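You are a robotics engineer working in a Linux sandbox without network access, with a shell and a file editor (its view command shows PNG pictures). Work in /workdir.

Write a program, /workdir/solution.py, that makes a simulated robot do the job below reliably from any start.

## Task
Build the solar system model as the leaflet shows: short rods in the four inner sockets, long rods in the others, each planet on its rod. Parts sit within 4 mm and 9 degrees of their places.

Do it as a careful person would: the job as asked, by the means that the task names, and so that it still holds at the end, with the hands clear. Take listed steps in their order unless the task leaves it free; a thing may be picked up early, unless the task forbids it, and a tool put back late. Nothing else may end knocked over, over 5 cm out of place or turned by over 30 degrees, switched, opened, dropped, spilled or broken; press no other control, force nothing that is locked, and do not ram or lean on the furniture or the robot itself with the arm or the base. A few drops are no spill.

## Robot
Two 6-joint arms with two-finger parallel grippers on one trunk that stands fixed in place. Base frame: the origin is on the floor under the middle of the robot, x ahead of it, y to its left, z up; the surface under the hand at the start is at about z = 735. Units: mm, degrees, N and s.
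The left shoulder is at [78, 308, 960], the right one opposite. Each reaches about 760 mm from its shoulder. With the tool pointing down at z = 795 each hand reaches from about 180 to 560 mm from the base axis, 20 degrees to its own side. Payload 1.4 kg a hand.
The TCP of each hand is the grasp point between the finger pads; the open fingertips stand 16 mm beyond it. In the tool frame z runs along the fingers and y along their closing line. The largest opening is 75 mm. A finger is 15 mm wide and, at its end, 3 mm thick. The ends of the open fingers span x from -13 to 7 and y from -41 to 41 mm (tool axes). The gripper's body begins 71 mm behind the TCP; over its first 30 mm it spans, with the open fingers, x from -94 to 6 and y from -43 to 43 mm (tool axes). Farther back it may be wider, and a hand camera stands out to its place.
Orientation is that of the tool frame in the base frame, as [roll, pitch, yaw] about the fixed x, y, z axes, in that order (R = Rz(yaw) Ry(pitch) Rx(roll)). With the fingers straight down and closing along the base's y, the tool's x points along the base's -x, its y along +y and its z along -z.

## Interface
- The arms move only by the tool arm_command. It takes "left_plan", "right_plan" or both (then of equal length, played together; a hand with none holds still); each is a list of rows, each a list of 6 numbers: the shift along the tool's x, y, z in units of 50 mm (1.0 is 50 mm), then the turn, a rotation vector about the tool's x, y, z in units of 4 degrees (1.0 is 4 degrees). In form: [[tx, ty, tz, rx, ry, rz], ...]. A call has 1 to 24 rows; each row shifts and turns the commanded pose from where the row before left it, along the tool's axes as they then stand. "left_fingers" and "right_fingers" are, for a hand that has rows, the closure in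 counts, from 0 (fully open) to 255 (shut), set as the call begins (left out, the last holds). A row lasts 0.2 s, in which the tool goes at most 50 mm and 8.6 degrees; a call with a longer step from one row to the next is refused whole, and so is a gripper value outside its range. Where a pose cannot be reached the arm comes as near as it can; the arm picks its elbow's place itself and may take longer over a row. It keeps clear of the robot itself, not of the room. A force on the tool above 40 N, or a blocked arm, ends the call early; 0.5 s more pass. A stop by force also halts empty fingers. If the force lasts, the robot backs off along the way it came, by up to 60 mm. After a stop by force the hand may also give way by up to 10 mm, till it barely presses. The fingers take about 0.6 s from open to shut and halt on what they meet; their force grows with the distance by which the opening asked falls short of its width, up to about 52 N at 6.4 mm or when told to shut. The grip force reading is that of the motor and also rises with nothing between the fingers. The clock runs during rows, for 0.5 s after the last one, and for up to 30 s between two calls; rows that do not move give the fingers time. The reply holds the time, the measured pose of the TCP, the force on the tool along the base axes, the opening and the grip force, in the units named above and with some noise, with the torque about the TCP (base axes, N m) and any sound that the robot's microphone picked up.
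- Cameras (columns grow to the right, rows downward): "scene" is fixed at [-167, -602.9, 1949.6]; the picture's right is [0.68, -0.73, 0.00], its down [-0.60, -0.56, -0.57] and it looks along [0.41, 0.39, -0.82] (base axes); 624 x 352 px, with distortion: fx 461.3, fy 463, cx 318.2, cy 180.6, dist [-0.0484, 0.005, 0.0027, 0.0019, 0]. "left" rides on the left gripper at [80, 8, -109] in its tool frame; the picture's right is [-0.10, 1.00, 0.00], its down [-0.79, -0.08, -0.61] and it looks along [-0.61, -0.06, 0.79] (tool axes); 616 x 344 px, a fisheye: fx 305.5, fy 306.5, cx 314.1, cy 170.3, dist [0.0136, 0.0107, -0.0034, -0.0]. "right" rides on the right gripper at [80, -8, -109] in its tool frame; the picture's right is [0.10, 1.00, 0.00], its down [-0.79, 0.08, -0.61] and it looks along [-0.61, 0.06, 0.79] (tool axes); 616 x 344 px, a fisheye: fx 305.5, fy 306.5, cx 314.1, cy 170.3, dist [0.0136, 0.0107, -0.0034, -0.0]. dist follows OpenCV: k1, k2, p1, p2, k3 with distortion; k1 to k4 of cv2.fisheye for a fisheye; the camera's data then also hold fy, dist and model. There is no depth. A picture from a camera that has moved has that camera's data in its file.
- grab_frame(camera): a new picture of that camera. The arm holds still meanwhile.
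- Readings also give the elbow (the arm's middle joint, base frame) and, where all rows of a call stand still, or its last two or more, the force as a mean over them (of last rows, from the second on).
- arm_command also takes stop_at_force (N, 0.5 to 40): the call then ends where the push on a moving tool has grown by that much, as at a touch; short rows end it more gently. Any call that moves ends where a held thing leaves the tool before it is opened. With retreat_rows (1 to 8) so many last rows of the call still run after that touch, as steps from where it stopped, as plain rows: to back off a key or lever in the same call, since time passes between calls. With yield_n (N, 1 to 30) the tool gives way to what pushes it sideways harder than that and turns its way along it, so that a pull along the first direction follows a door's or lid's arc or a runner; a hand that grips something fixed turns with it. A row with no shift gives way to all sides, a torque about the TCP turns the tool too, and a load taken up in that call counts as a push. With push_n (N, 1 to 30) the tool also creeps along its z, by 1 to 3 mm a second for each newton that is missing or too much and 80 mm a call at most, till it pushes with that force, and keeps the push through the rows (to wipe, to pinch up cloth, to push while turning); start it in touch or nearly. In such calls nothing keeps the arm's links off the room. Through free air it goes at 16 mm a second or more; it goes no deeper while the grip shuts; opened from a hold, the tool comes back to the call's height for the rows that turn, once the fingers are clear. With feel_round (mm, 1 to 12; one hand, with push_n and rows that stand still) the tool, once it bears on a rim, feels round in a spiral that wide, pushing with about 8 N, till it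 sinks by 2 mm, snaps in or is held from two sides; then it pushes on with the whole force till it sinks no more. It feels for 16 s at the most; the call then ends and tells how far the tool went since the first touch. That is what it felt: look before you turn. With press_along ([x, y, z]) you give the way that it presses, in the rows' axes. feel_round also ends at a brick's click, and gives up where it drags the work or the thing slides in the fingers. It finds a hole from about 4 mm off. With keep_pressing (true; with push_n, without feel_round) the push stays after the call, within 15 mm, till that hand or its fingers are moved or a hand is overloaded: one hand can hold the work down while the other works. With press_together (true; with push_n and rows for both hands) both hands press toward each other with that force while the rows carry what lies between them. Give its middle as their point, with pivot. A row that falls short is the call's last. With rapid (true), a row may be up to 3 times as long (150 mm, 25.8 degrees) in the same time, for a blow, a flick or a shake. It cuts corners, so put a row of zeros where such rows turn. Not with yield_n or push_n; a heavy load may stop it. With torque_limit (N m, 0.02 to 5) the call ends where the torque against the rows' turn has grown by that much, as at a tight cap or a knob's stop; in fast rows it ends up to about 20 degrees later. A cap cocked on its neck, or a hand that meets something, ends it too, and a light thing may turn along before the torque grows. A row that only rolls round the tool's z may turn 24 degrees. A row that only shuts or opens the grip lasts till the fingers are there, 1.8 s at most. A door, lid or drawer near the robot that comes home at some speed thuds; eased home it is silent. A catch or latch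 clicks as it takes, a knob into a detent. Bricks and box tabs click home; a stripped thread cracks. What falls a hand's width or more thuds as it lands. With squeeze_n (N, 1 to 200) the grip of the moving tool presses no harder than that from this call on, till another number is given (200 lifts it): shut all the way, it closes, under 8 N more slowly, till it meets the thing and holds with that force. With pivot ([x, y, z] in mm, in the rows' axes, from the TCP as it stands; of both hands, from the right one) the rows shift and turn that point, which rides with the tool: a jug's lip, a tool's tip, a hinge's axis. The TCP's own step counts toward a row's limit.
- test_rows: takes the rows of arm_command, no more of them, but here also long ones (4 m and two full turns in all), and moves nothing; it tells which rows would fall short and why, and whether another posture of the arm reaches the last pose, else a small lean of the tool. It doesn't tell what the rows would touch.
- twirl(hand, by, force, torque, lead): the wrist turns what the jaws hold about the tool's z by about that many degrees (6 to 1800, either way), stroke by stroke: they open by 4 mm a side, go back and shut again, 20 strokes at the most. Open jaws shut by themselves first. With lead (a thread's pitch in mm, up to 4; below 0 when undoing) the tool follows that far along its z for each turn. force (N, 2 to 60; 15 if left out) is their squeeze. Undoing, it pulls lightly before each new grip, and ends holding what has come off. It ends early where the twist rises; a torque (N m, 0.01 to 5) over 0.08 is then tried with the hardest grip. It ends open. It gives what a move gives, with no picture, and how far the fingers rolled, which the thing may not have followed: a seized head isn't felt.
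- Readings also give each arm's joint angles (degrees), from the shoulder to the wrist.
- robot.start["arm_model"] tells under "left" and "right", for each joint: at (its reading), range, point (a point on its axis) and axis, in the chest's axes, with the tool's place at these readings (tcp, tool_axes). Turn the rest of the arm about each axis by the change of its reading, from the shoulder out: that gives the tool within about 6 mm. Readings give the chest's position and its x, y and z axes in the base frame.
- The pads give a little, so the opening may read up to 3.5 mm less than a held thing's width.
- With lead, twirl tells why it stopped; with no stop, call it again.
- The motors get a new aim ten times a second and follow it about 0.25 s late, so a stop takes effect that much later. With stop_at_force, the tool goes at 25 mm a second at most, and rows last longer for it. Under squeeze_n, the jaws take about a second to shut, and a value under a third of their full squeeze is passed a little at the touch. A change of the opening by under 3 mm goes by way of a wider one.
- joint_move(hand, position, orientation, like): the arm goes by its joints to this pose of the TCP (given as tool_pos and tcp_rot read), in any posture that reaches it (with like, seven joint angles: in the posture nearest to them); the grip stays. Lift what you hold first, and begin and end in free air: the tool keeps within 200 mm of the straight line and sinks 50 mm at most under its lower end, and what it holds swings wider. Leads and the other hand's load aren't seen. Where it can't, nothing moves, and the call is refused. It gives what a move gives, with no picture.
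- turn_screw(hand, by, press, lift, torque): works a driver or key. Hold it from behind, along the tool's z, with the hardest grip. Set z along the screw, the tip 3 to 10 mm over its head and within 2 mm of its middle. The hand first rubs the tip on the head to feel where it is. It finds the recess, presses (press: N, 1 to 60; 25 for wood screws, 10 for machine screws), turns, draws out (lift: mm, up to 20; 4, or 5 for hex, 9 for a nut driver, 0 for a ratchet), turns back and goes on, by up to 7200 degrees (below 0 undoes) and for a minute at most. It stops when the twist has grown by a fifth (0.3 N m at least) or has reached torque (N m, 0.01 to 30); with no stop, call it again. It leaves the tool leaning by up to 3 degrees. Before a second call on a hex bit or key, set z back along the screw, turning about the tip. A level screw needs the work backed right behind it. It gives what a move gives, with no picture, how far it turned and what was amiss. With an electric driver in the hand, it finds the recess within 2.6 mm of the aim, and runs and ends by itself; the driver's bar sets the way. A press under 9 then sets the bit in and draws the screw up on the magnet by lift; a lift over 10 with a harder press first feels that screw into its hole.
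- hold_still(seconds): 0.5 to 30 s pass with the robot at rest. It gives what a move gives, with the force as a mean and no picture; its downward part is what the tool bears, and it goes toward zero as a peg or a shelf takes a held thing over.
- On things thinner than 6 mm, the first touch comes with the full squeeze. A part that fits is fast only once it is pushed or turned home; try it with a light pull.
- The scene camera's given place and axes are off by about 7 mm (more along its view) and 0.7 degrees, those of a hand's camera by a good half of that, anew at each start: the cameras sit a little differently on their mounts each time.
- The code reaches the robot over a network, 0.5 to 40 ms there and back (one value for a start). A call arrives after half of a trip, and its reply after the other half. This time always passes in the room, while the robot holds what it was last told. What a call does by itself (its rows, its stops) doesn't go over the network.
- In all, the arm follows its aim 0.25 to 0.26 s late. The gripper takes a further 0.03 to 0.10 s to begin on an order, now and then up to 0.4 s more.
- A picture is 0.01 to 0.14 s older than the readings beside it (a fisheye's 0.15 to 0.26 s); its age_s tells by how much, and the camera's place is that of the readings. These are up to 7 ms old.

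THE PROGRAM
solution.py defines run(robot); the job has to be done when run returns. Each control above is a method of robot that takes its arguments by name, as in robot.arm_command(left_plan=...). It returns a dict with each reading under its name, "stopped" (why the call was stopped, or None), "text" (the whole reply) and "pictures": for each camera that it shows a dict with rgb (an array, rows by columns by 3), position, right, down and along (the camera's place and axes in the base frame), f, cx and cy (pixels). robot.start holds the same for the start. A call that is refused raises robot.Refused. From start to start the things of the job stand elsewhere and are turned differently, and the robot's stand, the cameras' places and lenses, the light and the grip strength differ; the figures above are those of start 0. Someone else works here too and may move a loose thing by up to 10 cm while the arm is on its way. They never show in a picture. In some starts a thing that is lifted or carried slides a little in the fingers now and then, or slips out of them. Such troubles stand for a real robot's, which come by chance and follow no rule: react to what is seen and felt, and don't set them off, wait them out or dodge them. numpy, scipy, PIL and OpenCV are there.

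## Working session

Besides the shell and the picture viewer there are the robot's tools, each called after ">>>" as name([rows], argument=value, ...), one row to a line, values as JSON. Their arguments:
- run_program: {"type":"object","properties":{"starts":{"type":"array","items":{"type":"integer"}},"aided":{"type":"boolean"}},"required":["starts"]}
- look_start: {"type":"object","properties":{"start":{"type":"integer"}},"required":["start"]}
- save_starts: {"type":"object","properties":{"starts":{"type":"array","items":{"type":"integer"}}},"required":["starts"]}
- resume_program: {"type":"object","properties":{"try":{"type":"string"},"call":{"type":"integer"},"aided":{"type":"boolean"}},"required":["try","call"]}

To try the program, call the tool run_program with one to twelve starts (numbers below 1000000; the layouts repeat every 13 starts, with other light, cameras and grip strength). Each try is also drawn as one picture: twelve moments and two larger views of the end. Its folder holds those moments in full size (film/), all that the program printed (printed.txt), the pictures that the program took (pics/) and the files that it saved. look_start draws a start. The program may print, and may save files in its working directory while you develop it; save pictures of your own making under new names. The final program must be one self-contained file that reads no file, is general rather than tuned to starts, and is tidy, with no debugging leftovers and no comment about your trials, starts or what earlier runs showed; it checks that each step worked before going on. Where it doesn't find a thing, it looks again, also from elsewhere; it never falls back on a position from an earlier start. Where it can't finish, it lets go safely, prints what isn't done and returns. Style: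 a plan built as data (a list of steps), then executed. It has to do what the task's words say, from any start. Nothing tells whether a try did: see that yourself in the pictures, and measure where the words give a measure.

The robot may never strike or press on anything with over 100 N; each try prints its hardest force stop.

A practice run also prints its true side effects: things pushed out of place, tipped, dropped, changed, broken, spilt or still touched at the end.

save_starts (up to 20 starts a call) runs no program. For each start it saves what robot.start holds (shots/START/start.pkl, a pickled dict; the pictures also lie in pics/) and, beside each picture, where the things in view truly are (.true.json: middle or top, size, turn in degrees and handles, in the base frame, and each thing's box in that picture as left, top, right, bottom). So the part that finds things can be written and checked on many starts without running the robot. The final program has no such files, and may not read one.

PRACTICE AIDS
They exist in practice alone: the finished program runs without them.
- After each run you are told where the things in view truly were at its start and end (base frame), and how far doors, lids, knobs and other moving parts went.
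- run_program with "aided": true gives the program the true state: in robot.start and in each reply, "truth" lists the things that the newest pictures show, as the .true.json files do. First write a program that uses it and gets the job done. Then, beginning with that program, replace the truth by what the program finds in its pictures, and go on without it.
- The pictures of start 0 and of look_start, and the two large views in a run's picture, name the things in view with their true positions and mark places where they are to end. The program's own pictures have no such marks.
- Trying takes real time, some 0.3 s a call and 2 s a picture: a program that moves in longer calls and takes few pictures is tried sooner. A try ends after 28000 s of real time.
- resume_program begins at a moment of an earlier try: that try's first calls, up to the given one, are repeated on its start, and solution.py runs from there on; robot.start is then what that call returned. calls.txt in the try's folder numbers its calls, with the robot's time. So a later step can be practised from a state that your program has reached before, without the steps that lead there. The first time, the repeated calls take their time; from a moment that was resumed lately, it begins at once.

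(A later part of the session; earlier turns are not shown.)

```bash
cd /workdir; cat src/c_kinematics.py src/d_estimate.py src/e_hand_shape.py
```

```text
# ---------------------------------------------------------------- the arms' kinematics

JOINTS = [0, 1, 3, 4, 5, 6]


def spin(axis, radians):
    """Rotation matrices about one axis, for an array of angles."""
    K = np.cross(np.eye(3), axis)
    a = np.asarray(radians)[..., None, None]
    return np.eye(3) + np.sin(a) * K + (1 - np.cos(a)) * (K @ K)


def wrap(radians):
    return (radians + np.pi) % (2 * np.pi) - np.pi


class Chain:
    """One arm as its motors report it: a turntable, three joints in a plane, a side joint and a roll."""

    def __init__(self, model, chest):
        self.at = np.radians(np.array(model["at"], float)[JOINTS])
        self.limits = np.radians(np.array(model["range"], float)[JOINTS])
        self.points = np.array(model["point"], float)[JOINTS] + chest
        self.axes = unit(np.array(model["axis"], float)[JOINTS])
        u, _, vt = np.linalg.svd(np.array(model["tool_axes"], float).T)
        self.rest = frame(u @ vt, np.array(model["tcp"], float) + chest)
        self.foot = self.points[0]
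        self.ahead = unit(np.cross(self.axes[1], UP))
        self.wrist = self.points[5] + self.axes[5] * ((self.points[4] - self.points[5]) @ self.axes[5])
        self.wrist_in_tool = carry(inv(self.rest), self.wrist)
        upper, lower = (self._flat(self.points[i + 1] - self.points[i]) for i in (1, 2))
        straight = self.at[2] + np.angle(lower / upper)
        self.limits[2, 0] = max(self.limits[2, 0], straight + math.radians(8))

    def forward(self, q):
        """The tool's pose, and the matrix that turns joint steps into a nudge of the tool."""
        T, points, axes = np.eye(4), [], []
        for point, axis, change in zip(self.points, self.axes, q - self.at):
            points.append(carry(T, point))
            axes.append(T[:3, :3] @ axis)
            R = rot(axis * change)
            T = T @ frame(R, point - R @ point)
        T = T @ self.rest
        return T, np.hstack([np.cross(axes, T[:3, 3] - np.array(points)), axes]).T

    def _flat(self, v):
        return v @ self.ahead + 1j * v[..., 2]

    def inverse(self, R, p):
        """Joint angles for arrays of tool poses; a pose out of reach gets a straight elbow."""
        wrist = p + R @ self.wrist_in_tool - self.foot
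        heading = wrap(np.arctan2(wrist[:, 1], wrist[:, 0]) - math.atan2(self.ahead[1], self.ahead[0]))
        back = spin(UP, -heading)
        R, wrist = back @ R, np.einsum("nij,nj->ni", back, wrist)
        shoulder, elbow, knuckle, rest_wrist = (self._flat(v - self.foot) for v in (*self.points[1:4], self.wrist))
        last = self._flat(R[:, :, 2])
        last = last / np.maximum(np.abs(last), 1e-9) * abs(rest_wrist - knuckle)
        reach = self._flat(wrist) - last - shoulder
        upper, lower = elbow - shoulder, knuckle - elbow
        cosine = (abs(upper) ** 2 + np.abs(reach) ** 2 - abs(lower) ** 2) / (2 * abs(upper) * np.abs(reach))
        first = reach / np.abs(reach) * abs(upper) * np.exp(1j * np.arccos(np.clip(cosine, -1, 1)))
        a, b, c = (-np.angle(now / then) for now, then in
                   ((first, upper), (reach - first, lower), (last, rest_wrist - knuckle)))
        local = spin(self.axes[1], -c) @ R
        side, z0 = self.axes[4], self.rest[:3, 2]
        lean = np.arctan2(np.cross(z0, local[:, :, 2]) @ side, local[:, :, 2] @ z0)
        x = np.einsum("nij,nj->ni", spin(side, -lean), local[:, :, 0])
        roll = np.arctan2(np.cross(self.rest[:3, 0], x) @ self.axes[5], x @ self.rest[:3, 0])
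        q = self.at + np.stack([heading * self.axes[0][2], a, b - a, c - b, lean, roll], 1)
        middle = self.limits.mean(1)
        return middle + wrap(q - middle)

    def room(self, q):
        """How far, in degrees, these joint angles stay from the nearest end."""
        return np.degrees(np.minimum(q - self.limits[:, 0], self.limits[:, 1] - q).min(-1))

    def solve(self, T):
        """Exact joint angles for one tool pose."""
        q = self.inverse(T[None, :3, :3], T[None, :3, 3])[0]
        for _ in range(2):
            now, J = self.forward(q)
            q = q + np.clip(np.linalg.lstsq(J, gap(T, now), rcond=1e-7)[0], -0.01, 0.01)
        return q

    def forearm(self, q):
        """Points along the forearm, for an array of joint angles."""
        change = q - self.at
        shoulder, elbow, knuckle = (self._flat(point - self.foot) for point in self.points[1:4])
        upper = shoulder + (elbow - shoulder) * np.exp(-1j * change[:, 1:2])
        flat = upper + (knuckle - elbow) * np.exp(-1j * (change[:, 1:2] + change[:, 2:3])) * np.linspace(0.3, 1, 5)
        ahead = spin(self.axes[0], change[:, 0]) @ self.ahead
        return self.foot + flat.real[..., None] * ahead[:, None] + flat.imag[..., None] * UP

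    def loads(self, q):
        """The weight's torque on the three joints of the arm's plane, roughly, in N m."""
        change = np.cumsum((q - self.at)[..., 1:4], axis=-1)
        ends = (self.points[2], self.points[3], self.rest[:3, 3] - 100 * self.rest[:3, 2])
        links = np.array([self._flat(b - a) for a, b in zip(self.points[1:4], ends)])
        moments = (links * np.exp(-1j * change)).real * [0.030, 0.018, 0.011]
        return np.cumsum(moments[..., ::-1], axis=-1)[..., ::-1]


# ---------------------------------------------------------------- where the hands and the fixtures truly are

TABLE = 735.0
HANDS = ("left", "right")


class Estimate:
    """A Kalman filter over the arms' errors and the places of the flat things that stand on the table.

    An arm has joint offsets, a shift, sag under weight, a small error of its camera's mount and a
    passing error (backlash) that fades as it moves. A fixture has x, y and its turn.
    """

    OFFSET, SHIFT, SAG, MOUNT, PASSING = slice(0, 6), slice(6, 9), slice(9, 12), slice(12, 18), slice(18, 24)
    PASSING_SPREAD = np.array([0.8] * 3 + [0.15 * DEGREE] * 3)
    ARM_SPREAD = np.concatenate([np.array([1.0, 2.5, 1.5, 3.5, 2.0, 2.5]) * DEGREE, [60.0] * 3,
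                                 np.array([0.1, 0.3, 0.6]) * DEGREE, [0.4] * 3, [0.2 * DEGREE] * 3, PASSING_SPREAD])
    EDGE_FLOOR = np.diag([0.15] * 3 + [0.06 * DEGREE] * 3) ** 2

    def __init__(self, chains):
        self.chains = chains
        self.index = {hand: np.arange(24) + 24 * i for i, hand in enumerate(HANDS)}
        self.x = np.zeros(48)
        self.P = np.diag(np.tile(self.ARM_SPREAD, 2) ** 2)
        self.mount = {}
        self.last_q = {}
        for hand, y in zip(HANDS, (150, -150)):
            self.pin(hand, frame(aimed(0, 0), [370, y, 850]), 5.0)

    def pin(self, hand, read, mm):
        """Enters that, whatever the joints' errors, the fingertips lie about this near to their reading here."""
        H = np.zeros((3, len(self.x)))
        H[:, self.index[hand]] = self.true_tool(hand, read)[1][:3]
        self.P = self.P - self.P @ H.T @ np.linalg.solve(H @ self.P @ H.T + mm * mm * np.eye(3), H @ self.P)

    def knows(self, name):
        return name in self.index

    def put(self, name, pose, mm=40.0, degrees=10.0):
        """Enters a fixture anew, forgetting where it was."""
        if name not in self.index:
            self.index[name] = np.arange(3) + len(self.x)
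            self.x, self.P = np.pad(self.x, (0, 3)), np.pad(self.P, (0, 3))
        i = self.index[name]
        self.x[i] = pose[0, 3], pose[1, 3], math.atan2(pose[1, 0], pose[0, 0])
        self.P[i, :] = self.P[:, i] = 0
        self.loosen(name, mm, degrees)

    def loosen(self, name, mm, degrees):
        i = self.index[name]
        self.P[i, i] += np.array([mm, mm, degrees * DEGREE]) ** 2

    def fixture(self, name, x=None):
        px, py, yaw = (self.x if x is None else x)[self.index[name]]
        return frame(rot(UP * yaw), [px, py, TABLE])

    def joint_errors(self, hand, q, x=None):
        e = (self.x if x is None else x)[self.index[hand]]
        errors = np.zeros(np.shape(q)) + e[self.OFFSET]
        errors[..., 1:4] += e[self.SAG] * self.chains[hand].loads(q)
        return errors

    def shift(self, hand):
        return self.x[self.index[hand]][self.SHIFT]

    def true_tool(self, hand, read, x=None):
        """The true pose of the tool for a read one, and its slopes along the arm's errors."""
        chain, e = self.chains[hand], (self.x if x is None else x)[self.index[hand]]
        q = chain.solve(read)
        T, J = chain.forward(q + self.joint_errors(hand, q, x))
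        T = shifted(T @ inv(chain.forward(q)[0]) @ read, e[self.SHIFT])
        own = np.kron(np.eye(2), T[:3, :3])
        T = nudged(T, own @ e[self.MOUNT] + e[self.PASSING])
        return T, np.hstack([J, np.eye(6, 3), J[:, 1:4] * chain.loads(q), own, np.eye(6)])

    def reading_for(self, hand, T):
        """The pose that the motors read when the tool is truly at T."""
        chain = self.chains[hand]
        q = chain.solve(shifted(T, -self.shift(hand)))
        read = chain.forward(q - self.joint_errors(hand, q))[0]
        for _ in range(3):
            read = nudged(read, gap(T, self.true_tool(hand, read)[0]))
        return read

    def moved(self, hand, read):
        """Lets the passing error fade by how far the arm went since its last picture."""
        q = self.chains[hand].solve(read)
        way = np.degrees(np.abs(q - self.last_q.get(hand, q)).max())
        self.last_q[hand] = q
        keep = math.exp(-way / 25) * (1 - 0.15 * min(way / 0.5, 1))
        i = self.index[hand][self.PASSING]
        self.x[i] *= keep
        self.P[i, :] *= keep
        self.P[:, i] *= keep
        self.P[i, i] += (1 - keep * keep) * self.PASSING_SPREAD ** 2

    def expected(self, hand, read, name, x=None):
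        """A fixture's pose in the hand camera's axes, and its slopes along the state."""
        T, J = self.true_tool(hand, read, x)
        eye, thing = inv(T @ self.mount[hand]), self.fixture(name, x)
        lever = np.eye(6)
        lever[:3, 3:] = np.cross(np.eye(3), T[:3, 3] - thing[:3, 3])
        H = np.zeros((6, len(self.x)))
        H[:, self.index[hand]] = -lever @ J
        H[:, self.index[name]] = np.eye(6)[:, [0, 1, 5]]
        return eye @ thing, np.kron(np.eye(2), eye[:3, :3]) @ H

    def update(self, hand, read, name, fit):
        soften = np.linalg.inv(np.eye(6) + fit.information @ self.EDGE_FLOOR)
        information, pull = soften @ fit.information, soften @ fit.pull
        x = self.x
        for _ in range(3):
            pose, H = self.expected(hand, read, name, x)
            gain = self.P @ H.T @ np.linalg.inv(np.eye(6) + information @ H @ self.P @ H.T)
            x = self.x + gain @ (pull + information @ (gap(fit.pose, pose) + H @ (x - self.x)))
        self.x = x
        self.P = self.P - gain @ information @ H @ self.P
        self.P = 0.5 * (self.P + self.P.T)


# ---------------------------------------------------------------- the shape of a hand

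OPEN = 75.0
FINGER_BACK = np.array([[-6.15, -0.43, 11.5], [-42.2, 1.7, -28.5]])
FINGER_FRONT = np.array([[6.9, 2.8, 14.3], [7.15, 7.5, -12.9], [7.25, 25.0, -55.2]])
FINGER_SECTIONS = ((16, -3, 3), (4, -13, 4.5), (-13, -28, 7.5), (-34, -47, 16.5), (-55, -66, 25), (-71, -80, 25))


def finger_outline(width):
    def edge(a, b, outward, count, part):
        return segment(a + 0.06 * (b - a), b + 0.06 * (a - b), outward, count, part)

    edges = []
    for part, side in enumerate((1, -1)):
        back, front = ((corners + [0, width / 2, 0]) * [1, side, 1] for corners in (FINGER_BACK, FINGER_FRONT))
        edges += [edge(*back, [0, -side, 0], 24, part), edge(*front[:2], [0, side, 0], 12, part),
                  edge(*front[1:], [0, side, 0], 20, part),
                  segment(front[0] - [0, 2.0 * side, 0], front[0] - [0, 0.75 * side, 0], UP, 3, part)]
    return joined(edges)


def hand_mask(picture, mount, width, margin=3):
    """An image that is 1 where the hand's own fingers and body hide the room."""
    blocks = []
    for side in (1, -1):
        rings = [np.array([[x, side * (width / 2 + y), z] for x, y in ((back, 0), (7.3, 0), (7.3, thick))])
                 for z, back, thick in FINGER_SECTIONS]
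        blocks += [np.vstack(pair) for pair in zip(rings, rings[1:])]
    for y in (-45, -15, 15):
        blocks.append(np.array([[x, y + dy, z] for x, z in ((9, -62), (9, -110), (-20, -62)) for dy in (0, 30)]))
    mask = np.zeros(picture.rgb.shape[:2], np.uint8)
    for corners in blocks:
        points = (corners[:, None] + corners[None]).reshape(-1, 3) / 2
        cv2.fillConvexPoly(mask, cv2.convexHull(np.int32(np.round(picture.pixels(carry(inv(mount), points))))), 1)
    grown = cv2.getStructuringElement(cv2.MORPH_ELLIPSE, (2 * margin + 1, 2 * margin + 1))
    return cv2.dilate(mask, grown).astype(np.float32)


def hand_balls(width):
    """Balls (x, y, z, radius, in the tool's axes) that together cover a hand with this opening."""
    balls = []
    depths, backs, thicks = np.array(FINGER_SECTIONS, float)[::-1].T
    for z in (14, 9, 3, -4, -12, -21, -31, -43, -58):
        back, radius = np.interp(z, depths, backs), np.interp(z, depths, thicks) / 2 + 0.5
        count = int((7 - back) / max(1.6 * radius, 5.0)) + 1
        for x in np.linspace(back + 0.8 * radius, 7 - 0.8 * radius, max(count, 2)):
            balls += [(x, side * (width / 2 + radius - 0.5), z, radius) for side in (1, -1)]
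    balls += [(x, side * (width / 2 + 12), -58, 13) for x in (-68, -83) for side in (1, -1)]
    balls += [(x, y, -86, 18) for x in np.linspace(-79, -9, 4) for y in np.linspace(-30, 30, 3)]
    balls += [(-44, 0, z, 40) for z in (-130, -170, -210, -250)] + [(-95, 0, -200, 42)]
    balls += [(x, 0, -120, 14) for x in (5, 25, 45, 65)] + [(88, y, -119, 18) for y in (-8, 8)]
    return np.array(balls, float)
```

```bash
cd /workdir; cat src/f_things.py src/g_world.py src/h_hand.py
```

```text
# ---------------------------------------------------------------- the things of the job

WOOD = np.array([170.0, 150.0, 120.0])
SOCKETS = {"Mercury": (-11.84, 54.88), "Venus": (-43.03, -50.43), "Earth": (-73.77, 19.18), "Mars": (28.68, -81.60),
           "Jupiter": (66.16, 71.67), "Saturn": (101.64, -38.40), "Uranus": (-75.00, 91.65),
           "Neptune": (-38.46, -121.57)}


def at(xy, z):
    return np.array([xy[0], xy[1], z], float)


def ramp(value, zero, one):
    return np.clip((value - zero) / (one - zero), 0, 1)


def corner_distance(a, b):
    """The distance from a corner's region, given the distances from its two sides."""
    return np.where((a > 0) & (b > 0), np.hypot(a, b), np.maximum(a, b))


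class View(Picture):
    """A picture of a hand's camera, balanced so that the table has its usual colour."""

    def __init__(self, data, hand):
        super().__init__(data)
        self.hand, self.width = hand.name, hand.width
        self.read = self.given @ inv(hand.given_mount)
        self.raw = self.rgb
        self.prepare(hand.balance, hand.estimate.mount[hand.name])

    def prepare(self, balance, mount):
        self.rgb = (self.raw * balance).astype(np.float32)
        smooth = cv2.GaussianBlur(self.rgb, (0, 0), 0.7)
        self.warmth, self.green = np.moveaxis(chroma(smooth), -1, 0).copy()
        self.light = np.log((smooth.mean(2) + 6) / np.float32(WOOD.mean() + 6))
        self.blocked = hand_mask(self, mount, self.width)
        self._grain = None

    def grain(self):
        """The direction across the edges at each pixel, as a vector of the doubled angle; 0 where there are none."""
        if self._grain is None:
            logs = np.log(self.rgb + 12)
            logs = cv2.GaussianBlur(3 * logs - 2 * logs.mean(2, keepdims=True), (0, 0), 0.9)
            gx, gy = (cv2.Sobel(logs, -1, *order) / 8 for order in ((1, 0), (0, 1)))
            xx, yy, xy = (cv2.GaussianBlur(m.mean(2), (0, 0), 1.2) for m in (gx * gx, gy * gy, gx * gy))
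            self._grain = np.dstack([xx - yy, 2 * xy]) / (xx + yy + np.float32(0.012) ** 2)[..., None]
        return self._grain

    def cool(self):
        return -self.warmth / 0.4

    def navy(self):
        return ramp(self.warmth, -0.15, -0.4) * ramp(self.light, -0.3, -0.6)

    def slate(self):
        return ramp(self.warmth, 0.1, -0.1) * ramp(self.warmth, -0.65, -0.45) * ramp(self.green, -0.08, -0.02)

    def orange(self):
        return ramp(self.warmth, 0.8, 1.3)

    def white(self):
        return ramp(self.warmth, 0.3, 0.18) * ramp(self.light, -0.3, -0.05)


class Base:
    """The disc with the sun and the eight sockets."""

    name, yaws = "base", [0]
    RADIUS, TOP, SOCKET_TOP, SOCKET_RADIUS = 140.0, 17.3, 33.6, 7.25
    SUN, SUN_RADIUS = np.array([0.0, 0.0, 30.0]), 32.0
    likeness = staticmethod(View.cool)

    def patches(self):
        """Points where a colour is expected (weight over 0) or not expected, for the first search."""
        def ring(*radii):
            return np.vstack([circle(np.zeros(3), UP, radius, 24).points for radius in radii])
        return [(View.navy, self.TOP, ring(65, 95, 120), 0.45), (View.navy, self.TOP, ring(165), -0.3),
                (View.orange, 35, ring(8, 18), 0.25)]

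    def outline(self, eye, sockets=True):
        sun = ball_outline(eye, self.SUN, self.SUN_RADIUS, 60, 9).flipped()
        edges = [circle(UP * self.TOP, UP, self.RADIUS, 200, 8), sun[sun.points[:, 2] > self.TOP]]
        for i, xy in enumerate(SOCKETS.values() if sockets else ()):
            post = post_outline(eye, at(xy, self.TOP), at(xy, self.SOCKET_TOP), self.SOCKET_RADIUS, 24, 5, i)
            edges += [edge.flipped() for edge in post]
        return joined(edges)

    def solids(self):
        return [(self.SUN, self.SUN, self.SUN_RADIUS - 0.5)] + [
            (at(xy, self.TOP), at(xy, self.SOCKET_TOP - 5), self.SOCKET_RADIUS - 0.5) for xy in SOCKETS.values()]

    def gaps(self, p):
        """How far points lie beside it and above it."""
        return np.hypot(p[..., 0], p[..., 1]) - self.RADIUS, p[..., 2] - self.TOP


class Board:
    """A flat board with eight wooden posts on it."""

    TOP, yaws = 8.0, range(-90, 90, 4)
    likeness = staticmethod(View.cool)

    def __init__(self, name, half, places, posts):
        self.name, self.half, self.posts = name, np.array(half), posts
        self.places = list(itertools.product(*places))

    def patches(self):
        def border(by):
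            x, y = self.half + by
            return np.array([(a * x, b * y, 0) for a in np.linspace(-1, 1, 11) for b in np.linspace(-1, 1, 5)
                             if abs(a) == 1 or abs(b) == 1])
        return [(View.slate, self.TOP, np.vstack([border(-8), border(-45)]), 0.55),
                (View.slate, self.TOP, border(12), -0.45)]

    def outline(self, eye):
        edges = []
        for k, way in enumerate(np.array([[1.0, 0, 0], [-1, 0, 0], [0, 1, 0], [0, -1, 0]])):
            out, length = self.half[k // 2], self.half[1 - k // 2]
            middle, along = way * out + UP * (0 if eye @ way > out else self.TOP), np.cross(UP, way) * (length - 2)
            edges.append(segment(middle - along, middle + along, way, int(length / 5), 8 + k))
        low, high, radius = self.posts[0]
        for i, xy in enumerate(self.places):
            post = post_outline(eye, at(xy, low), at(xy, high), radius, 20, int((high - low) / 4), i)
            edges += [edge.flipped() for edge in post[:3 if len(self.posts) == 1 else 2]]
        return joined(edges)

    def solids(self):
        return [(at(xy, low), at(xy, high - 0.6 * radius), radius - 0.5)
                for xy in self.places for low, high, radius in self.posts]

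    def gaps(self, p):
        return (np.abs(p[..., :2]) - self.half).max(-1), p[..., 2] - self.TOP


class Leaflet:
    """The leaning board with the leaflet; its origin is the middle of its lower edge."""

    name, yaws = "leaflet", range(-48, 49, 4)
    TOP = math.nan
    HALF, FOOT, RISE = 211.5, np.array([0.0, 0.0, 3.0]), np.array([149.5, 0.0, 262.0])

    @staticmethod
    def likeness(view):
        return (view.light - 1.5 * view.warmth) / 0.3

    def patches(self):
        def row(share, ys):
            return np.array([self.FOOT + share * self.RISE + [0, y, 0] for y in ys])
        lower = np.linspace(-200, 200, 21)
        patches = [(View.white, 12, row(0.035, lower), 0.25), (View.white, 0, row(-0.08, lower), -0.25)]
        for share in (0.1, 0.25, 0.45, 0.7):
            z = self.FOOT[2] + share * self.RISE[2]
            patches += [(View.white, z, row(share, [-203, -140, -70, 0, 70, 140, 203]), 0.0625),
                        (View.white, z, row(share, [-235, -223, 223, 235]), -0.0625)]
        return patches

    def outline(self, eye):
        a, b = self.FOOT + [0, self.HALF, 0], self.FOOT - [0, self.HALF, 0]
        return joined([segment(a, b, -self.RISE, 50, 0), segment(a + self.RISE, b + self.RISE, self.RISE, 40, 1),
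                       segment(a, a + self.RISE, [0, 1, 0], 40, 2), segment(b, b + self.RISE, [0, -1, 0], 40, 3)])

    def solids(self):
        return []

    def gaps(self, p):
        before = (p - self.FOOT) @ unit(np.cross(self.RISE, [0, 1, 0]))
        return corner_distance(np.abs(p[..., 1]) - self.HALF, before), p[..., 2] - self.FOOT[2] - self.RISE[2]


BASE, LEAFLET = Base(), Leaflet()
RACK = Board("rack", (119.6, 54.4), ((-90, -30, 30, 90), (-30, 30)), [(8, 24, 7.4)])
TRAY = Board("tray", (149.2, 79.4), ((-114, -38, 38, 114), (-43, 43)), [(8, 16, 7.14), (16, 24, 3.9)])
FIXTURES = (BASE, RACK, TRAY, LEAFLET)


# ---------------------------------------------------------------- what is known of the table

class World:
    """The fixtures (in the estimate) and the loose parts, and how pictures update them."""

    def __init__(self, estimate):
        self.estimate = estimate
        self.parts, self.hands = [], {}

    def axes(self, name):
        """The pose of something that can bear a part: a hand, a fixture or the table."""
        if name in self.hands:
            return self.hands[name].pose
        return np.eye(4) if name == "table" else self.estimate.fixture(name)

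    def fixtures(self):
        return [(f, self.estimate.fixture(f.name)) for f in FIXTURES if self.estimate.knows(f.name)]

    def solids(self, without=()):
        """Everything that stands up from the table, as capsules."""
        solids = [(carry(T, a), carry(T, b), radius) for f, T in self.fixtures() for a, b, radius in f.solids()]
        for part in self.parts:
            if part not in without:
                solids += part.solids(self)
        return solids

    def place(self, view):
        view.pose = self.estimate.true_tool(view.hand, view.read)[0] @ self.estimate.mount[view.hand]
        return view

    def search(self, views, fixture, cell=5.0):
        """The likeliest place of a fixture on the table by its colours, and how well they match (1 at best)."""
        xs, ys = np.arange(0, 1050, cell), np.arange(-750, 750, cell)
        grid = np.stack(np.meshgrid(xs, ys, indexing="ij"), -1)
        layers = []
        for colour, z, points, weight in fixture.patches():
            total, count = np.zeros((2, len(xs), len(ys)), np.float32)
            for view in views:
                pixels = self.place(view).project(np.dstack([grid, np.full(grid.shape[:2], TABLE + z)]))
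                seen = view.inside(pixels, 1) & (view.sample(pixels, view.blocked) < 0.5)
                total += seen * (2 * view.sample(pixels, colour(view)) - 1)
                count += seen
            layers.append((np.pad(total / np.maximum(count, 1), 60) * (weight / len(points)), points))
        best = (-1.0, None)
        for yaw in fixture.yaws:
            score = np.zeros(grid.shape[:2], np.float32)
            for layer, points in layers:
                for i, j in np.round((points @ turn(UP, yaw).T)[:, :2] / cell).astype(int) + 60:
                    score += layer[i:i + len(xs), j:j + len(ys)]
            i, j = np.unravel_index(np.argmax(score), score.shape)
            if score[i, j] > best[0]:
                best = (float(score[i, j]), frame(turn(UP, yaw), [xs[i], ys[j], TABLE]))
        return best

    def fit(self, view, fixture, guess, spread, reaches, **shape):
        """Fits a fixture's outline, as far as nothing hides it, to a picture."""
        to_own = inv(self.estimate.fixture(fixture.name))
        solids = [(carry(to_own, a), carry(to_own, b), radius) for a, b, radius in self.solids()]

        def outline_of(eye):
            outline = fixture.outline(eye, **shape)
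            return outline[~hidden(eye, outline.points, solids)]

        return fit_pose(view, guess, spread, outline_of, reaches, fixture.likeness(view), view.blocked)

    def turn_base(self, view, pose):
        """Turns the base about its middle till its sockets lie on the brass spots of the picture."""
        turns = [frame(turn(UP, yaw), np.zeros(3)) for yaw in np.arange(0, 360, 1.5)]
        spots = np.vstack([circle(at(xy, 28), UP, 4, 6).points for xy in SOCKETS.values()])
        pixels = view.pixels(np.array([carry(pose @ T, spots) for T in turns]))
        brass = view.sample(pixels, ramp(view.warmth, 0.0, 0.5)) * view.inside(pixels) * (
            view.sample(pixels, view.blocked) < 0.5)
        return pose @ turns[np.argmax(brass.sum(1))]

    def track(self, view, fixture, anew=False):
        """Corrects the estimate by a fixture's edges in a picture. Returns the fit, or None if it is poor."""
        self.estimate.moved(view.hand, view.read)
        guess, H = self.estimate.expected(view.hand, view.read, fixture.name)
        spread = 2 * H @ self.estimate.P @ H.T + np.diag([1.0] * 3 + [0.3 * DEGREE] * 3) ** 2
        points = fixture.outline(inv(guess)[:3, 3]).points[::10]
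        points = carry(guess, points)[view.inside(view.pixels(carry(guess, points)))]
        if not len(points):
            return None
        moves = np.concatenate([np.tile(np.eye(3), (len(points), 1, 1)),
                                np.cross(np.eye(3), (points - guess[:3, 3])[:, None]).transpose(0, 2, 1)], 2)
        doubt = np.sqrt(np.einsum("nij,jk,nik->n", moves, spread, moves)) / np.linalg.norm(points, axis=1)
        widest = np.clip(1.5 * view.focal[0] * np.median(doubt), 6, 24)
        reaches = [reach for reach in (24, 16, 12, 8, 6, 4, 3, 2) if reach <= widest]
        if anew and fixture is BASE:
            guess = self.turn_base(view, self.fit(view, BASE, guess, spread, reaches, sockets=False).pose)
            reaches = (6, 4, 3, 2)
        fit = self.fit(view, fixture, guess, spread, reaches)
        if fit.hits < 40 or fit.share < 0.55:
            return None
        if anew:
            self.estimate.put(fixture.name, self.place(view).pose @ fit.pose)
        self.estimate.update(view.hand, view.read, fixture.name, fit)
        self.place(view)
        return fit


# ---------------------------------------------------------------- moving one hand

class Trouble(Exception):
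    """A step did not go as planned."""


class Stopped(Trouble):
    """The robot ended a move early."""


class Hand:
    """Drives one arm. Its joints trail their command by a play, which every move takes up beforehand."""

    PLAY = np.radians([0.25, 0.70, 0.43, 0.36, 0.41, 0.35])
    ROW_MM, ROW_DEGREES, ROWS, SETTLE = 40.0, 7.0, 24, 2

    def __init__(self, robot, name, estimate):
        self.robot, self.name, self.estimate = robot, name, estimate
        self.chain = estimate.chains[name]
        self.side = 1 if name == "left" else -1
        self.load, self.busy = None, True
        self.take(robot.start)
        self.command = self.q.copy()
        self.given_mount = inv(self.read) @ Picture(robot.start["pictures"][name]).given
        self.balance = np.ones(3)
        estimate.mount[name] = self.given_mount

    def calibrate(self, views):
        """Learns from these views how the camera sits beside the fingers and what colour cast it has."""
        spread = np.diag([3.5, 2.5, 5.0] + [0.3 * DEGREE] * 3) ** 2
        nominal = inv(self.given_mount)
        prior, pose = np.linalg.inv(spread), nominal
        for reaches in ((20, 14, 10, 8, 6, 4, 3, 2), (4, 3, 2)):
            information, pull = prior, np.zeros(6)
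            for view in views:
                dark = -np.log(cv2.GaussianBlur(view.raw, (0, 0), 0.7).max(2) + 10) / 0.6
                fit = fit_pose(view, pose, spread, lambda eye: finger_outline(view.width), reaches, dark)
                if fit.share > 0.6:
                    information = information + fit.information
                    pull = pull + fit.pull + fit.information @ gap(fit.pose, nominal)
            pose = nudged(nominal, np.linalg.solve(information, pull))
        self.estimate.mount[self.name] = inv(pose)
        table = np.mgrid[300:700:8.0, -600:350:8.0, TABLE:TABLE + 1].reshape(3, -1).T
        colours = np.vstack([view.sample(pixels[view.inside(pixels)], view.raw) for view in views
                             for pixels in [view.project(table)] if view.inside(pixels).any()])
        self.balance = WOOD / np.median(colours[colours.sum(1) > np.median(colours.sum(1))], 0)
        for view in views:
            view.prepare(self.balance, inv(pose))

    def look(self):
        view = View(self.robot.grab_frame(camera=self.name)["pictures"][self.name], self)
        self.read, self.q = view.read, self.chain.solve(view.read)
        return view

    def take(self, reply):
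        self.reply = reply
        self.read = frame(from_euler(reply[self.name + "_tcp_rot"]), reply[self.name + "_tool_pos"])
        self.q = self.chain.solve(self.read)
        self.width = reply[self.name + "_gripper_width"]
        self.force = np.array(reply[self.name + "_force"], float)

    @property
    def pose(self):
        """Where the tool truly is."""
        return self.estimate.true_tool(self.name, self.read)[0]

    def joints_for(self, pose):
        return self.chain.solve(self.estimate.reading_for(self.name, pose))

    def rows(self, commands):
        """The rows that lead the command through these joint angles."""
        rows, last = [], self.chain.forward(self.command)[0]
        for q in commands:
            pose = self.chain.forward(q)[0]
            step = gap(pose, last)
            count = int(max(norm(step[:3]) / 49, norm(step[3:]) / DEGREE / 8.4)) + 1
            for _ in range(count):
                R = last[:3, :3].T
                rows.append(np.concatenate([R @ step[:3] / 50, R @ step[3:] / DEGREE / 4]) / count)
                last = nudged(last, step / count)
        return [[float(value) for value in row] for row in rows]

    def send(self, commands, fingers=None, **options):
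        """Plays joint commands as they are."""
        rows = self.rows(commands)
        if fingers is not None:
            options[self.name + "_fingers"] = int(round(np.clip(255 * (1 - fingers / OPEN), 0, 255)))
        for first in range(0, len(rows), self.ROWS):
            self.take(self.robot.arm_command(**{self.name + "_plan": rows[first:first + self.ROWS]}, **options))
            if self.reply["stopped"]:
                self.command = self.q.copy()
                raise Stopped(self.reply["stopped"])
        self.command = np.array(commands[-1])

    def follow(self, path, trust, **options):
        """Leads the joints along a path. That share of the miss at its end is put down to the command."""
        lag, anchor, commands = np.clip(self.command - self.q, -self.PLAY, self.PLAY), self.q.copy(), []
        for q in path:
            share = np.clip(np.abs(q - anchor) / (0.08 * DEGREE), 0, 1) ** 2
            lag = lag + share * (np.sign(q - anchor) * self.PLAY - lag)
            anchor = np.where(share >= 1, q, anchor)
            commands.append(q + lag)
        self.send(commands + commands[-1:] * self.SETTLE, **options)
        miss = gap(self.read, self.chain.forward(path[-1])[0])
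        self.command += (1.0 if trust and norm(miss[:3]) > 5 else trust) * (self.q - path[-1])

    def glide(self, corners, pace=1.0, trust=0.6, **options):
        """Goes through these joint angles, starting and ending each call gently."""
        corners = np.array([self.q, *corners])
        steps = [gap(self.chain.forward(b)[0], self.chain.forward(a)[0]) for a, b in zip(corners, corners[1:])]
        lengths = [max(norm(s[:3]) / self.ROW_MM, norm(s[3:]) / DEGREE / self.ROW_DEGREES,
                       np.abs(d).max() / DEGREE / 9, 1e-6) for s, d in zip(steps, np.diff(corners, axis=0))]
        along = np.concatenate([[0], np.cumsum(lengths)]) / pace
        calls = int(along[-1] / (self.ROWS - self.SETTLE - 4)) + 1
        rows = np.arange(int(along[-1] / calls) + 4)
        speeds = np.minimum(np.minimum(rows + 0.5, rows[::-1] + 0.4) / 2, 1)
        for call in range(calls):
            marks = (call + np.cumsum(speeds) / speeds.sum()) * along[-1] / calls
            self.follow(np.stack([np.interp(marks, along, column) for column in corners.T], 1), trust, **options)

    def line(self, pose, pace=0.25, **options):
        """Takes the tool straight to a pose."""
        start = self.pose
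        way = gap(pose, start)
        count = int(max(norm(way[:3]) / 15, norm(way[3:]) / DEGREE / 5)) + 1
        self.glide([self.joints_for(nudged(start, way * (i + 1) / count)) for i in range(count)], pace, **options)

    def stroke(self, pose, trust):
        """Comes down to a pose with a run-up for every joint, so that each arrives from the same side."""
        end, top = self.joints_for(pose), self.joints_for(shifted(pose, UP * 9))
        way = np.where(np.abs(end - top) > 0.03 * DEGREE, np.sign(end - top), 1) * 0.7 * DEGREE
        self.follow([self.joints_for(shifted(self.pose, UP * 9))] + [top - way * k for k in (1, 1, 0.6, 0.25, 0)]
                    + [top + (end - top) * k for k in (0.3, 0.6, 0.85, 1)], trust)

    def lower(self, mm):
        """Goes on down after a stroke. Returns how far the tool went."""
        start = self.pose
        way = self.joints_for(shifted(start, -UP * mm)) - self.joints_for(start)
        shares = np.linspace(0, 1, int(mm / 2.5) + 2)[1:]
        self.send([self.command + way * share for share in [*shares, *[1] * self.SETTLE]])
        return start[2, 3] - self.pose[2, 3]

    def grip(self, width):
        """Moves the fingers with the arm at ease."""
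        self.send([self.q] * 3, fingers=width)
```

```bash
cd /workdir; cat src/i_parts.py src/j_finding.py src/l_planning.py
```

```text
# ---------------------------------------------------------------- the loose parts

class Part:
    """A rod or a planet. Its middle and its upward axis are kept in the axes of what bears it."""

    def __init__(self, name):
        self.name, self.bearer = name, None
        self.fitted = False

    def put(self, world, bearer, middle, axis, fitted=False):
        """fitted says that it sits in a holder or socket, or on a peg or rod."""
        T = inv(world.axes(bearer))
        self.bearer, self.middle, self.axis, self.fitted = bearer, carry(T, middle), T[:3, :3] @ unit(axis), fitted

    def where(self, world):
        T = world.axes(self.bearer)
        return carry(T, self.middle), T[:3, :3] @ self.axis

    def solids(self, world):
        return self.capsules(*self.where(world)) if self.bearer else []

    def balls(self):
        """Balls that cover the part, in the axes of what bears it."""
        return np.array([[*point, radius] for a, b, radius in self.capsules(self.middle, self.axis)
                         for point in np.linspace(a, b, int(norm(b - a) / 10) + 1)])


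class Rod(Part):
    """A steel rod; drop is its foot's distance from its middle, and depth how far the foot goes into a socket."""

    radius, width, level_grip, depth = 4.0, 8.0, True, 15.6
    CONTACT, GRIP = np.array([-1.0, 0.0, 6.0]), 18.0

    def __init__(self, name, length):
        super().__init__(name)
        self.length, self.drop = length, length / 2

    def capsules(self, middle, axis):
        return [(middle - axis * (self.drop - 2), middle + axis * (self.drop - 2), self.radius)]

    def held_middle(self, axis):
        """Where its middle lies in the tool's axes when it is held with this axis."""
        return self.CONTACT - axis * (self.drop - self.GRIP)

    def outline(self, eye):
        edges = post_outline(eye, -UP * self.drop, UP * self.drop, self.radius, 20, int(self.length / 2))
        return joined([Outline(e.points, e.tangents, e.outward, part) for part, e in enumerate(edges)])


class Planet(Part):
    """A ball with a flat, in which the hole for the rod is; drop is the flat's distance from the middle.

    Each of its colours is the middle and the spread of warmth, green and light.
    """

    FLAT, HOLE, depth = 7.0, 4.5, 11.0

    def __init__(self, name, radius, *colours, ring=0.0):
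        super().__init__(name)
        self.radius, self.colours, self.ring = radius, colours, ring
        self.drop = math.sqrt(radius ** 2 - self.FLAT ** 2)
        self.width, self.level_grip = 2 * max(radius, ring), ring > 0

    def capsules(self, middle, axis):
        rim = circle(middle, axis, self.ring - 2, 12).points if self.ring else np.zeros((0, 3))
        return [(middle, middle, self.radius)] + [(a, b, 2.5) for a, b in zip(rim, np.roll(rim, 1, 0))]

    def held_middle(self, axis):
        depth = max(19.5 - self.drop, 2.0)
        return np.array([0.4 * depth - 2.5, 0.0, depth])

    def likeness(self, view):
        channels = (view.warmth, view.green, view.light)
        far = np.min([sum(((c - m) / s) ** 2 for c, m, s in zip(channels, *colour)) for colour in self.colours], 0)
        return np.float32(1 / (1 + (far / 6) ** 2))

    def outline(self, eye):
        ball = ball_outline(eye, np.zeros(3), self.radius, 72)
        ball = ball[ball.points[:, 2] > -self.drop]
        if not self.ring:
            return ball
        rim = joined(post_outline(eye, -UP * 1.25, UP * 1.25, self.ring, 100, 0, 1))
        share = eye[2] / (eye[2] - ball.points[:, 2:])
        behind = (share[:, 0] < 1) & (np.linalg.norm(eye + share * (ball.points - eye), axis=1) < self.ring + 2)
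        seam = circle(UP * math.copysign(1.25, eye[2]), UP, self.radius, 60)
        return joined([ball[~behind], seam[np.sum((eye - seam.points) * seam.points, 1) > 0],
                       rim[~hidden(eye, rim.points, [(np.zeros(3), np.zeros(3), self.radius + 1)])]])


def kit():
    rods = [Rod("short rod", 60.0) for _ in range(4)] + [Rod("long rod", 95.0) for _ in range(4)]
    planets = [Planet("Mercury", 12.0, ((0.14, 0.01, -0.40), (0.09, 0.025, 0.35))),
               Planet("Venus", 15.5, ((0.31, 0.072, 0.10), (0.06, 0.018, 0.30))),
               Planet("Earth", 16.0, ((-0.80, 0.09, -0.55), (0.28, 0.07, 0.45)),
                      ((-0.05, 0.50, -0.65), (0.17, 0.20, 0.45))),
               Planet("Mars", 13.5, ((1.20, -0.28, -0.62), (0.35, 0.10, 0.45))),
               Planet("Jupiter", 25.0, ((0.92, 0.075, -0.45), (0.26, 0.05, 0.55)),
                      ((1.05, -0.04, -0.85), (0.20, 0.035, 0.50))),
               Planet("Saturn", 20.0, ((0.95, 0.30, -0.15), (0.20, 0.07, 0.40)), ring=29.0),
               Planet("Uranus", 18.5, ((-0.61, 0.38, -0.27), (0.15, 0.06, 0.40))),
               Planet("Neptune", 18.0, ((-0.95, -0.31, -0.65), (0.22, 0.06, 0.45)))]
    return rods, {planet.name: planet for planet in planets}


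# ---------------------------------------------------------------- finding the loose parts in pictures

def floor_under(world, points):
    """The height of what a part would lie on at these places; not a number where none can lie."""
    points = points * [1, 1, 0] + UP * TABLE
    floor = np.full(len(points), TABLE)
    for fixture, T in world.fixtures():
        own = carry(inv(T), points)
        floor[fixture.gaps(own)[0] < 0] += fixture.TOP
        for xy in TRAY.places if fixture is TRAY else ():
            floor[np.linalg.norm(own - at(xy, 0), axis=1) < 9] = TABLE + TRAY.posts[0][1]
    return floor


def in_sight(view, points, solids, margin=8):
    pixels = view.project(points)
    seen = view.inside(pixels, margin) & (view.sample(pixels, view.blocked) < 0.5)
    seen[seen] = ~hidden(view.pose[:3, 3], points[seen], solids)
    return seen


def doubled(directions):
    x, y = np.moveaxis(unit(directions), -1, 0)
    return np.stack([x * x - y * y, 2 * x * y], -1)


def ball_scores(view, planet, middles):
    """How much each of these places looks like the planet: its colours within a round edge (1 at best)."""
    like, pixels, scores = planet.likeness(view), view.project(middles), np.zeros(len(middles))
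    i = np.flatnonzero(view.sample(pixels, cv2.blur(like, (13, 13))) > 0.1)
    sight = unit(middles[i] - view.pose[:3, 3])
    u = unit(np.cross(sight, view.pose[:3, 1]))
    U, V = (view.project(middles[i] + planet.radius * w) - pixels[i] for w in (u, np.cross(sight, u)))
    a = np.arange(20)[:, None] * (np.pi / 10)
    spokes, pixels = np.cos(a) * U[:, None] + np.sin(a) * V[:, None], pixels[i, None]
    core, limb, around = (view.sample(pixels + k * spokes, like).mean(1) for k in (0.4, 0.75, 1.3))
    edge = np.mean([np.sum(view.sample(pixels + k * spokes, view.grain()) * doubled(spokes), -1).mean(1)
                    for k in (0.88, 1.05)], 0)
    scores[i] = (core + limb) / 2 * np.maximum(edge, 0) * (1 + 0.5 * (limb - around))
    return scores


def slide(view, pose, outline, spread):
    """The pose, shifted across the line of sight as far as its spread allows, at which the outline lies on edges."""
    points = carry(pose, outline.points)
    pixels = view.project(points)
    normals = -doubled(view.project(points + outline.tangents @ pose[:3, :3].T) - pixels)
    ways = np.array(across(pose[:3, 3] - view.pose[:3, 3]))
    variances, directions = np.linalg.eigh(ways @ spread[:3, :3] @ ways.T)
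    ways = (directions * np.sqrt(variances)).T @ ways
    slopes = np.array([view.project(points + way) - pixels for way in ways])
    steps = np.mgrid[-2:2:23j, -2:2:23j].reshape(2, -1).T
    moved = pixels + np.einsum("si,ink->snk", steps, slopes)
    seen = view.inside(moved, 2) & (view.sample(moved, view.blocked) < 0.5)
    match = np.sum(np.sum(view.sample(moved, view.grain()) * normals, -1) * seen, 1) / (seen.sum(1) + 5)
    return shifted(pose, steps[np.argmax(match - 0.01 * np.sum(steps ** 2, 1))] @ ways)


def fit_part(world, view, part, pose, spread, outline=None):
    """Fits a part's outline to a picture. The poses, the fit's too, and the spread are in the room's axes."""
    solids = [(carry(inv(pose), a), carry(inv(pose), b), radius) for a, b, radius in world.solids([part])]

    def outline_of(eye):
        edges = (outline or part.outline)(eye)
        return edges[~hidden(eye, edges.points, solids)]

    guess = slide(view, pose, outline_of(carry(inv(pose), view.pose[:3, 3])), spread)
    R = np.kron(np.eye(2), view.pose[:3, :3])
    reaches = (5, 3, 2, 2) if np.trace(spread[3:, 3:]) > 0.01 else (3, 2, 2)
    fit = fit_pose(view, inv(view.pose) @ guess, R.T @ spread @ R, outline_of, reaches, None, view.blocked)
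    return Fit(view.pose @ fit.pose, fit.seen, fit.parts, R @ fit.information @ R.T, R @ fit.pull)


def agreed(fits, pose, spread, slack):
    """The pose on which a guess and fits agree; slack is how far the fits may be off as a whole, in mm."""
    information, pull = np.linalg.inv(spread), np.zeros(6)
    for fit in fits:
        soften = np.linalg.inv(np.eye(6) + fit.information @ spread_of(slack, 0.3 * slack))
        information = information + soften @ fit.information
        pull += soften @ (fit.pull + fit.information @ gap(fit.pose, pose))
    return nudged(pose, np.linalg.solve(information, pull))


def measure_planet(world, views, planet, middle, axis=UP):
    """A planet's pose near this place by its edges, and how sure it is that the planet is there (1 at best)."""
    solids, degrees = world.solids([planet]), 6.0 if planet.ring else 0.1
    views = [view for view in views if in_sight(view, middle[None], solids)[0]]
    pose, fits, scores = frame(basis(axis), middle), [], []
    for view in views:
        fit = fit_part(world, view, planet, pose, spread_of((4, 4, 3), degrees))
        scores.append(ball_scores(view, planet, fit.pose[None, :3, 3])[0] * min(fit.share / 0.7, 1))
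        if scores[-1] > 0.15:
            fits.append(fit)
    return agreed(fits, pose, spread_of((6, 6, 1.5), degrees), 1.0), sum(scores) / (len(scores) + 0.3)


def ring_axis(world, views, planet, middle):
    """The axis of a ringed planet that lies here, pointing upward."""
    solids = world.solids([planet])
    views = sorted((view for view in views if in_sight(view, middle[None], solids)[0]),
                   key=lambda view: norm(view.pose[:3, 3] - middle))[:4]

    def tried(axis):
        pose = frame(basis(axis), middle)
        for mm, degrees in ((4, 8.0), (2, 1.0)):
            fits = [fit_part(world, view, planet, pose, spread_of(mm, degrees)) for view in views]
            pose = agreed(fits, pose, spread_of(4, 2 * degrees), 1.0)
        return sum(fit.share for fit in fits) * (1 - angle(pose[:3, 2], UP) / 800), pose[:3, 2]

    leaning = [turn(way, tilt) @ UP for tilt, count in ((20, 6), (38, 12))
               for way in circle(np.zeros(3), UP, 1, count).points]
    return max(map(tried, [UP] + leaning), key=lambda option: option[0])[1]


def search_planet(world, views, planet, cell=4.0):
    """The likeliest pose of a loose planet in these views, and how sure it is."""
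    grid = np.mgrid[160:860:cell, -720:620:cell, 0:1].transpose(1, 2, 3, 0)[:, :, 0]
    middles = grid.reshape(-1, 3) + UP * (floor_under(world, grid.reshape(-1, 3)) + planet.drop)[:, None]
    solids = world.solids([planet])
    free = np.isfinite(middles[:, 2])
    for a, b, radius in solids:
        free &= (radius < 10) | (np.linalg.norm(middles - a, axis=1) > 0.8 * (radius + planet.radius))
    total, count = np.zeros((2, *grid.shape[:2]))
    for view in views:
        seen, scores = free.copy(), np.zeros(len(middles))
        seen[free] = in_sight(view, middles[free], [solid for solid in solids if solid[2] > 10])
        scores[seen] = ball_scores(view, planet, middles[seen])
        scores = scores.reshape(total.shape)
        total += ndimage.maximum_filter(scores, 3) + 0.3 * scores
        count += seen.reshape(total.shape)
    scores, found = total.ravel() / (count.ravel() + 0.5) * free, []
    while len(found) < 5 and scores.max() > 0.6 * max([0.2] + [sure for _, sure in found]):
        middle = middles[np.argmax(scores)]
        axis = ring_axis(world, views, planet, middle) if planet.ring else UP
        found.append(measure_planet(world, views, planet, middle, axis))
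        scores[~(np.linalg.norm(middles - middle, axis=1) > 20)] = 0
    return max(found, key=lambda option: option[1], default=(None, 0.0))


# ---------------------------------------------------------------- planning grasps and routes

STANDOFF = 45.0


def turns_about(held_axis, axis, count=36):
    """All the tool's orientations in which an axis of the tool lies along an axis of the room."""
    return spin(axis, np.arange(count) * (2 * np.pi / count)) @ basis(axis) @ basis(held_axis).T


def shortfall(value, enough):
    return np.maximum(1 - value / enough, 0) ** 2


class Room:
    """The obstacles as they stand now."""

    FAR, LEVEL_CREDIT = 30.0, 4.0
    SHELF_FRONT, SHELF_LOW, SHELF_TOP = 163.0, 785.0, 864.0

    def __init__(self, world, without=()):
        self.fixtures = [(fixture, inv(T)) for fixture, T in world.fixtures()]
        self.solids = world.solids(list(without) + [part for part in world.parts if part.bearer in HANDS])
        self.solids += [(np.array([60.0, y, 860]), np.array([60.0, y, 990]), 70.0) for y in (300, -300)]

    def distance(self, points, radii):
        """How far balls stay from everything, up to FAR. Heights are well known, so a fingertip's counts more."""
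        credit = np.where(radii < 5, self.LEVEL_CREDIT, 1)
        d = (points[..., 2] - TABLE - radii) * credit
        for fixture, to_own in self.fixtures:
            aside, above = fixture.gaps(carry(to_own, points))
            d = np.minimum(d, np.maximum(corner_distance(aside, above) - radii, (above - radii) * credit))
        off_shelf = np.maximum(points[..., 2] - self.SHELF_TOP, self.SHELF_LOW - points[..., 2])
        d = np.minimum(d, corner_distance(points[..., 0] - self.SHELF_FRONT, off_shelf) - radii)
        d, radii = np.minimum(d, self.FAR).ravel(), np.broadcast_to(radii, d.shape).ravel()
        x, y, z = points.reshape(-1, 3).T.copy()
        for a, b, radius in self.solids:
            low, high = np.minimum(a, b) - radius - self.FAR, np.maximum(a, b) + radius + self.FAR
            near = np.flatnonzero((z - radii < high[2]) & (x + radii > low[0]) & (x - radii < high[0])
                                  & (y + radii > low[1]) & (y - radii < high[1]))
            v, e = np.stack([x[near], y[near], z[near]], 1) - a, b - a
            v -= np.clip(v @ e / max(e @ e, 1e-9), 0, 1)[:, None] * e
            d[near] = np.minimum(d[near], np.sqrt(np.einsum("ni,ni->n", v, v)) - radius - radii[near])
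        return d.reshape(points.shape[:-1])

    def clearance(self, R, p, balls):
        """How far a set of balls in the tool's axes stays from everything, for arrays of tool poses."""
        return self.distance(p[:, None] + balls[:, :3] @ R.transpose(0, 2, 1), balls[:, 3]).min(1)

    def arm_clearance(self, hand, q):
        return self.distance(hand.chain.forearm(q) + hand.estimate.shift(hand.name), 38.0).min(1)


def awkwardness(hand, room, R, p, width, lift):
    """What it costs to work at each of these poses; infinite where it can't be done.

    The open hand comes and goes along its fingers, and what it holds is lifted or lowered by lift.
    """
    offsets = [-STANDOFF * R[:, :, 2], -0.4 * STANDOFF * R[:, :, 2], np.zeros_like(p) + UP * lift, np.zeros_like(p)]
    spare = np.inf
    for offset in offsets[::2] + offsets[-1:]:
        q = hand.chain.inverse(R, p + offset - hand.estimate.shift(hand.name))
        spare = np.minimum(spare, np.minimum(hand.chain.room(q) + 2,
                                             hand.chain.room(q - hand.estimate.joint_errors(hand.name, q))))
    cost, clear = np.full(len(R), np.inf), np.full(len(R), -1.0)
    good = spare > 3
    clear[good] = room.arm_clearance(hand, q[good])
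    for offset in offsets[::-1]:
        good &= clear > 2
        clear[good] = np.minimum(clear[good], room.clearance(R[good], (p + offset)[good], hand_balls(width)))
    good &= clear > 2
    twist = (q[:, 4] / DEGREE - 90) ** 2 / 90 ** 2 + (q[:, 5] / DEGREE) ** 2 / 150 ** 2
    cost[good] = (12 * shortfall(clear, 9) + 2 * shortfall(clear, 22) + 4 * shortfall(spare, 18) + twist)[good]
    return cost


def hold_axes(part):
    """The ways in which a part's axis may lie in the tool's axes, and what each costs."""
    leans = np.radians(np.arange(-60, 76, 7.5))
    sides = np.radians([0] if part.level_grip else [0, 15, -15, 30, -30, 45, -45, 60, -60])
    lean, side = (a.ravel() for a in np.meshgrid(leans, sides))
    axes = np.stack([-np.sin(lean) * np.cos(side), np.sin(side), -np.cos(lean) * np.cos(side)], 1)
    return axes, (lean / DEGREE - 10) ** 2 / 50 ** 2 + 4 * np.abs(side)


def poses_for(hand, room, held_axes, held_middles, middle, axis, width, lift):
    """For each hold, the tool's poses that bring the part to this place, and what they cost."""
    R = np.array([turns_about(held, axis) for held in held_axes])
    p = middle - np.einsum("nkij,nj->nki", R, held_middles)
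    cost = awkwardness(hand, room, R.reshape(-1, 3, 3), p.reshape(-1, 3), width, lift)
    return R, p, cost.reshape(R.shape[:2])


def plan_route(hand, room, goal, balls):
    """The corners of a low way through free air to these joint angles."""
    chain, limits = hand.chain, hand.chain.limits + np.radians([2, -2])

    def clearance(qs):
        qs = qs + hand.estimate.joint_errors(hand.name, qs)
        poses = np.array([shifted(chain.forward(q)[0], hand.estimate.shift(hand.name)) for q in qs])
        return np.minimum(room.clearance(poses[:, :3, :3], poses[:, :3, 3], balls), room.arm_clearance(hand, qs))

    def raised(q, z):
        T = chain.forward(q)[0]
        return np.clip(chain.solve(shifted(T, UP * (z - T[2, 3]))), *limits.T) if z > T[2, 3] else q

    ends = clearance(np.array([hand.q, goal]))
    best = (-np.inf, None)
    for z, tuck in sorted(itertools.product(TABLE + np.arange(75, 301, 25.0), (0, 0.4, 0.8)),
                          key=lambda option: option[0] + 200 * option[1]):
        first, last = raised(hand.q, z), raised(goal, z)
        between = (first + last) / 2
        between[1:5] += tuck * (np.radians([15, 90, 70, 90]) - between[1:5])
        corners = np.array([hand.q, first, between, last, goal])
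        way = np.vstack([np.linspace(a, b, int(np.abs(b - a).max() / DEGREE / 2) + 2)
                         for a, b in zip(corners, corners[1:])])
        from_ends = np.abs(way[:, None] - corners[[0, -1]]).max(2) / DEGREE
        wanted = np.minimum(22, (ends - 1 + 1.2 * from_ends).min(1))
        margin = (clearance(way) - wanted).min()
        if margin > best[0]:
            best = (margin, corners[1:])
        if margin >= 0:
            break
    if best[0] < -12:
        raise Trouble("there is no free way")
    return best[1]


class Grasp:
    """A way to take a part and bring it somewhere: the tool's axes at both ends and the openings there."""

    def __init__(self, cost=np.inf, hand=None, part=None, held=None, take=None, leave=None, opening=None):
        self.cost, self.hand, self.part = cost, hand, part
        self.held, self.take, self.leave, self.opening = held, take, leave, opening

    def pose(self, world):
        return frame(self.take, self.part.where(world)[0] - self.take @ self.held)


def opening_for(part, spare):
    return min(part.width + spare, OPEN)


def plan_grasp(world, parts, place):
    """The best way to bring one of these like parts upright to a place."""
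    axes, costs = hold_axes(parts[0])
    middles = np.array([parts[0].held_middle(axis) for axis in axes])
    best = Grasp()
    for hand in world.hands.values():
        leaves, _, at_place = poses_for(hand, Room(world), axes, middles, place, UP, opening_for(parts[0], 12), 35)
        fixed = costs + at_place.min(1) + 0.3 * (not hand.busy)
        for part, (spare, extra) in itertools.product(parts, ((16, 0), (8, 3))):
            some = np.flatnonzero(fixed + extra < best.cost)
            if len(some):
                takes, _, at_part = poses_for(hand, Room(world, [part]), axes[some], middles[some],
                                              *part.where(world), opening_for(part, spare), part.depth + 10)
                k = np.argmin(fixed[some] + at_part.min(1))
                i = some[k]
                best = min(best, Grasp(fixed[i] + extra + at_part[k].min(), hand, part, middles[i],
                                       takes[k, at_part[k].argmin()], leaves[i, at_place[i].argmin()],
                                       opening_for(part, spare)), key=lambda grasp: grasp.cost)
    return best
```

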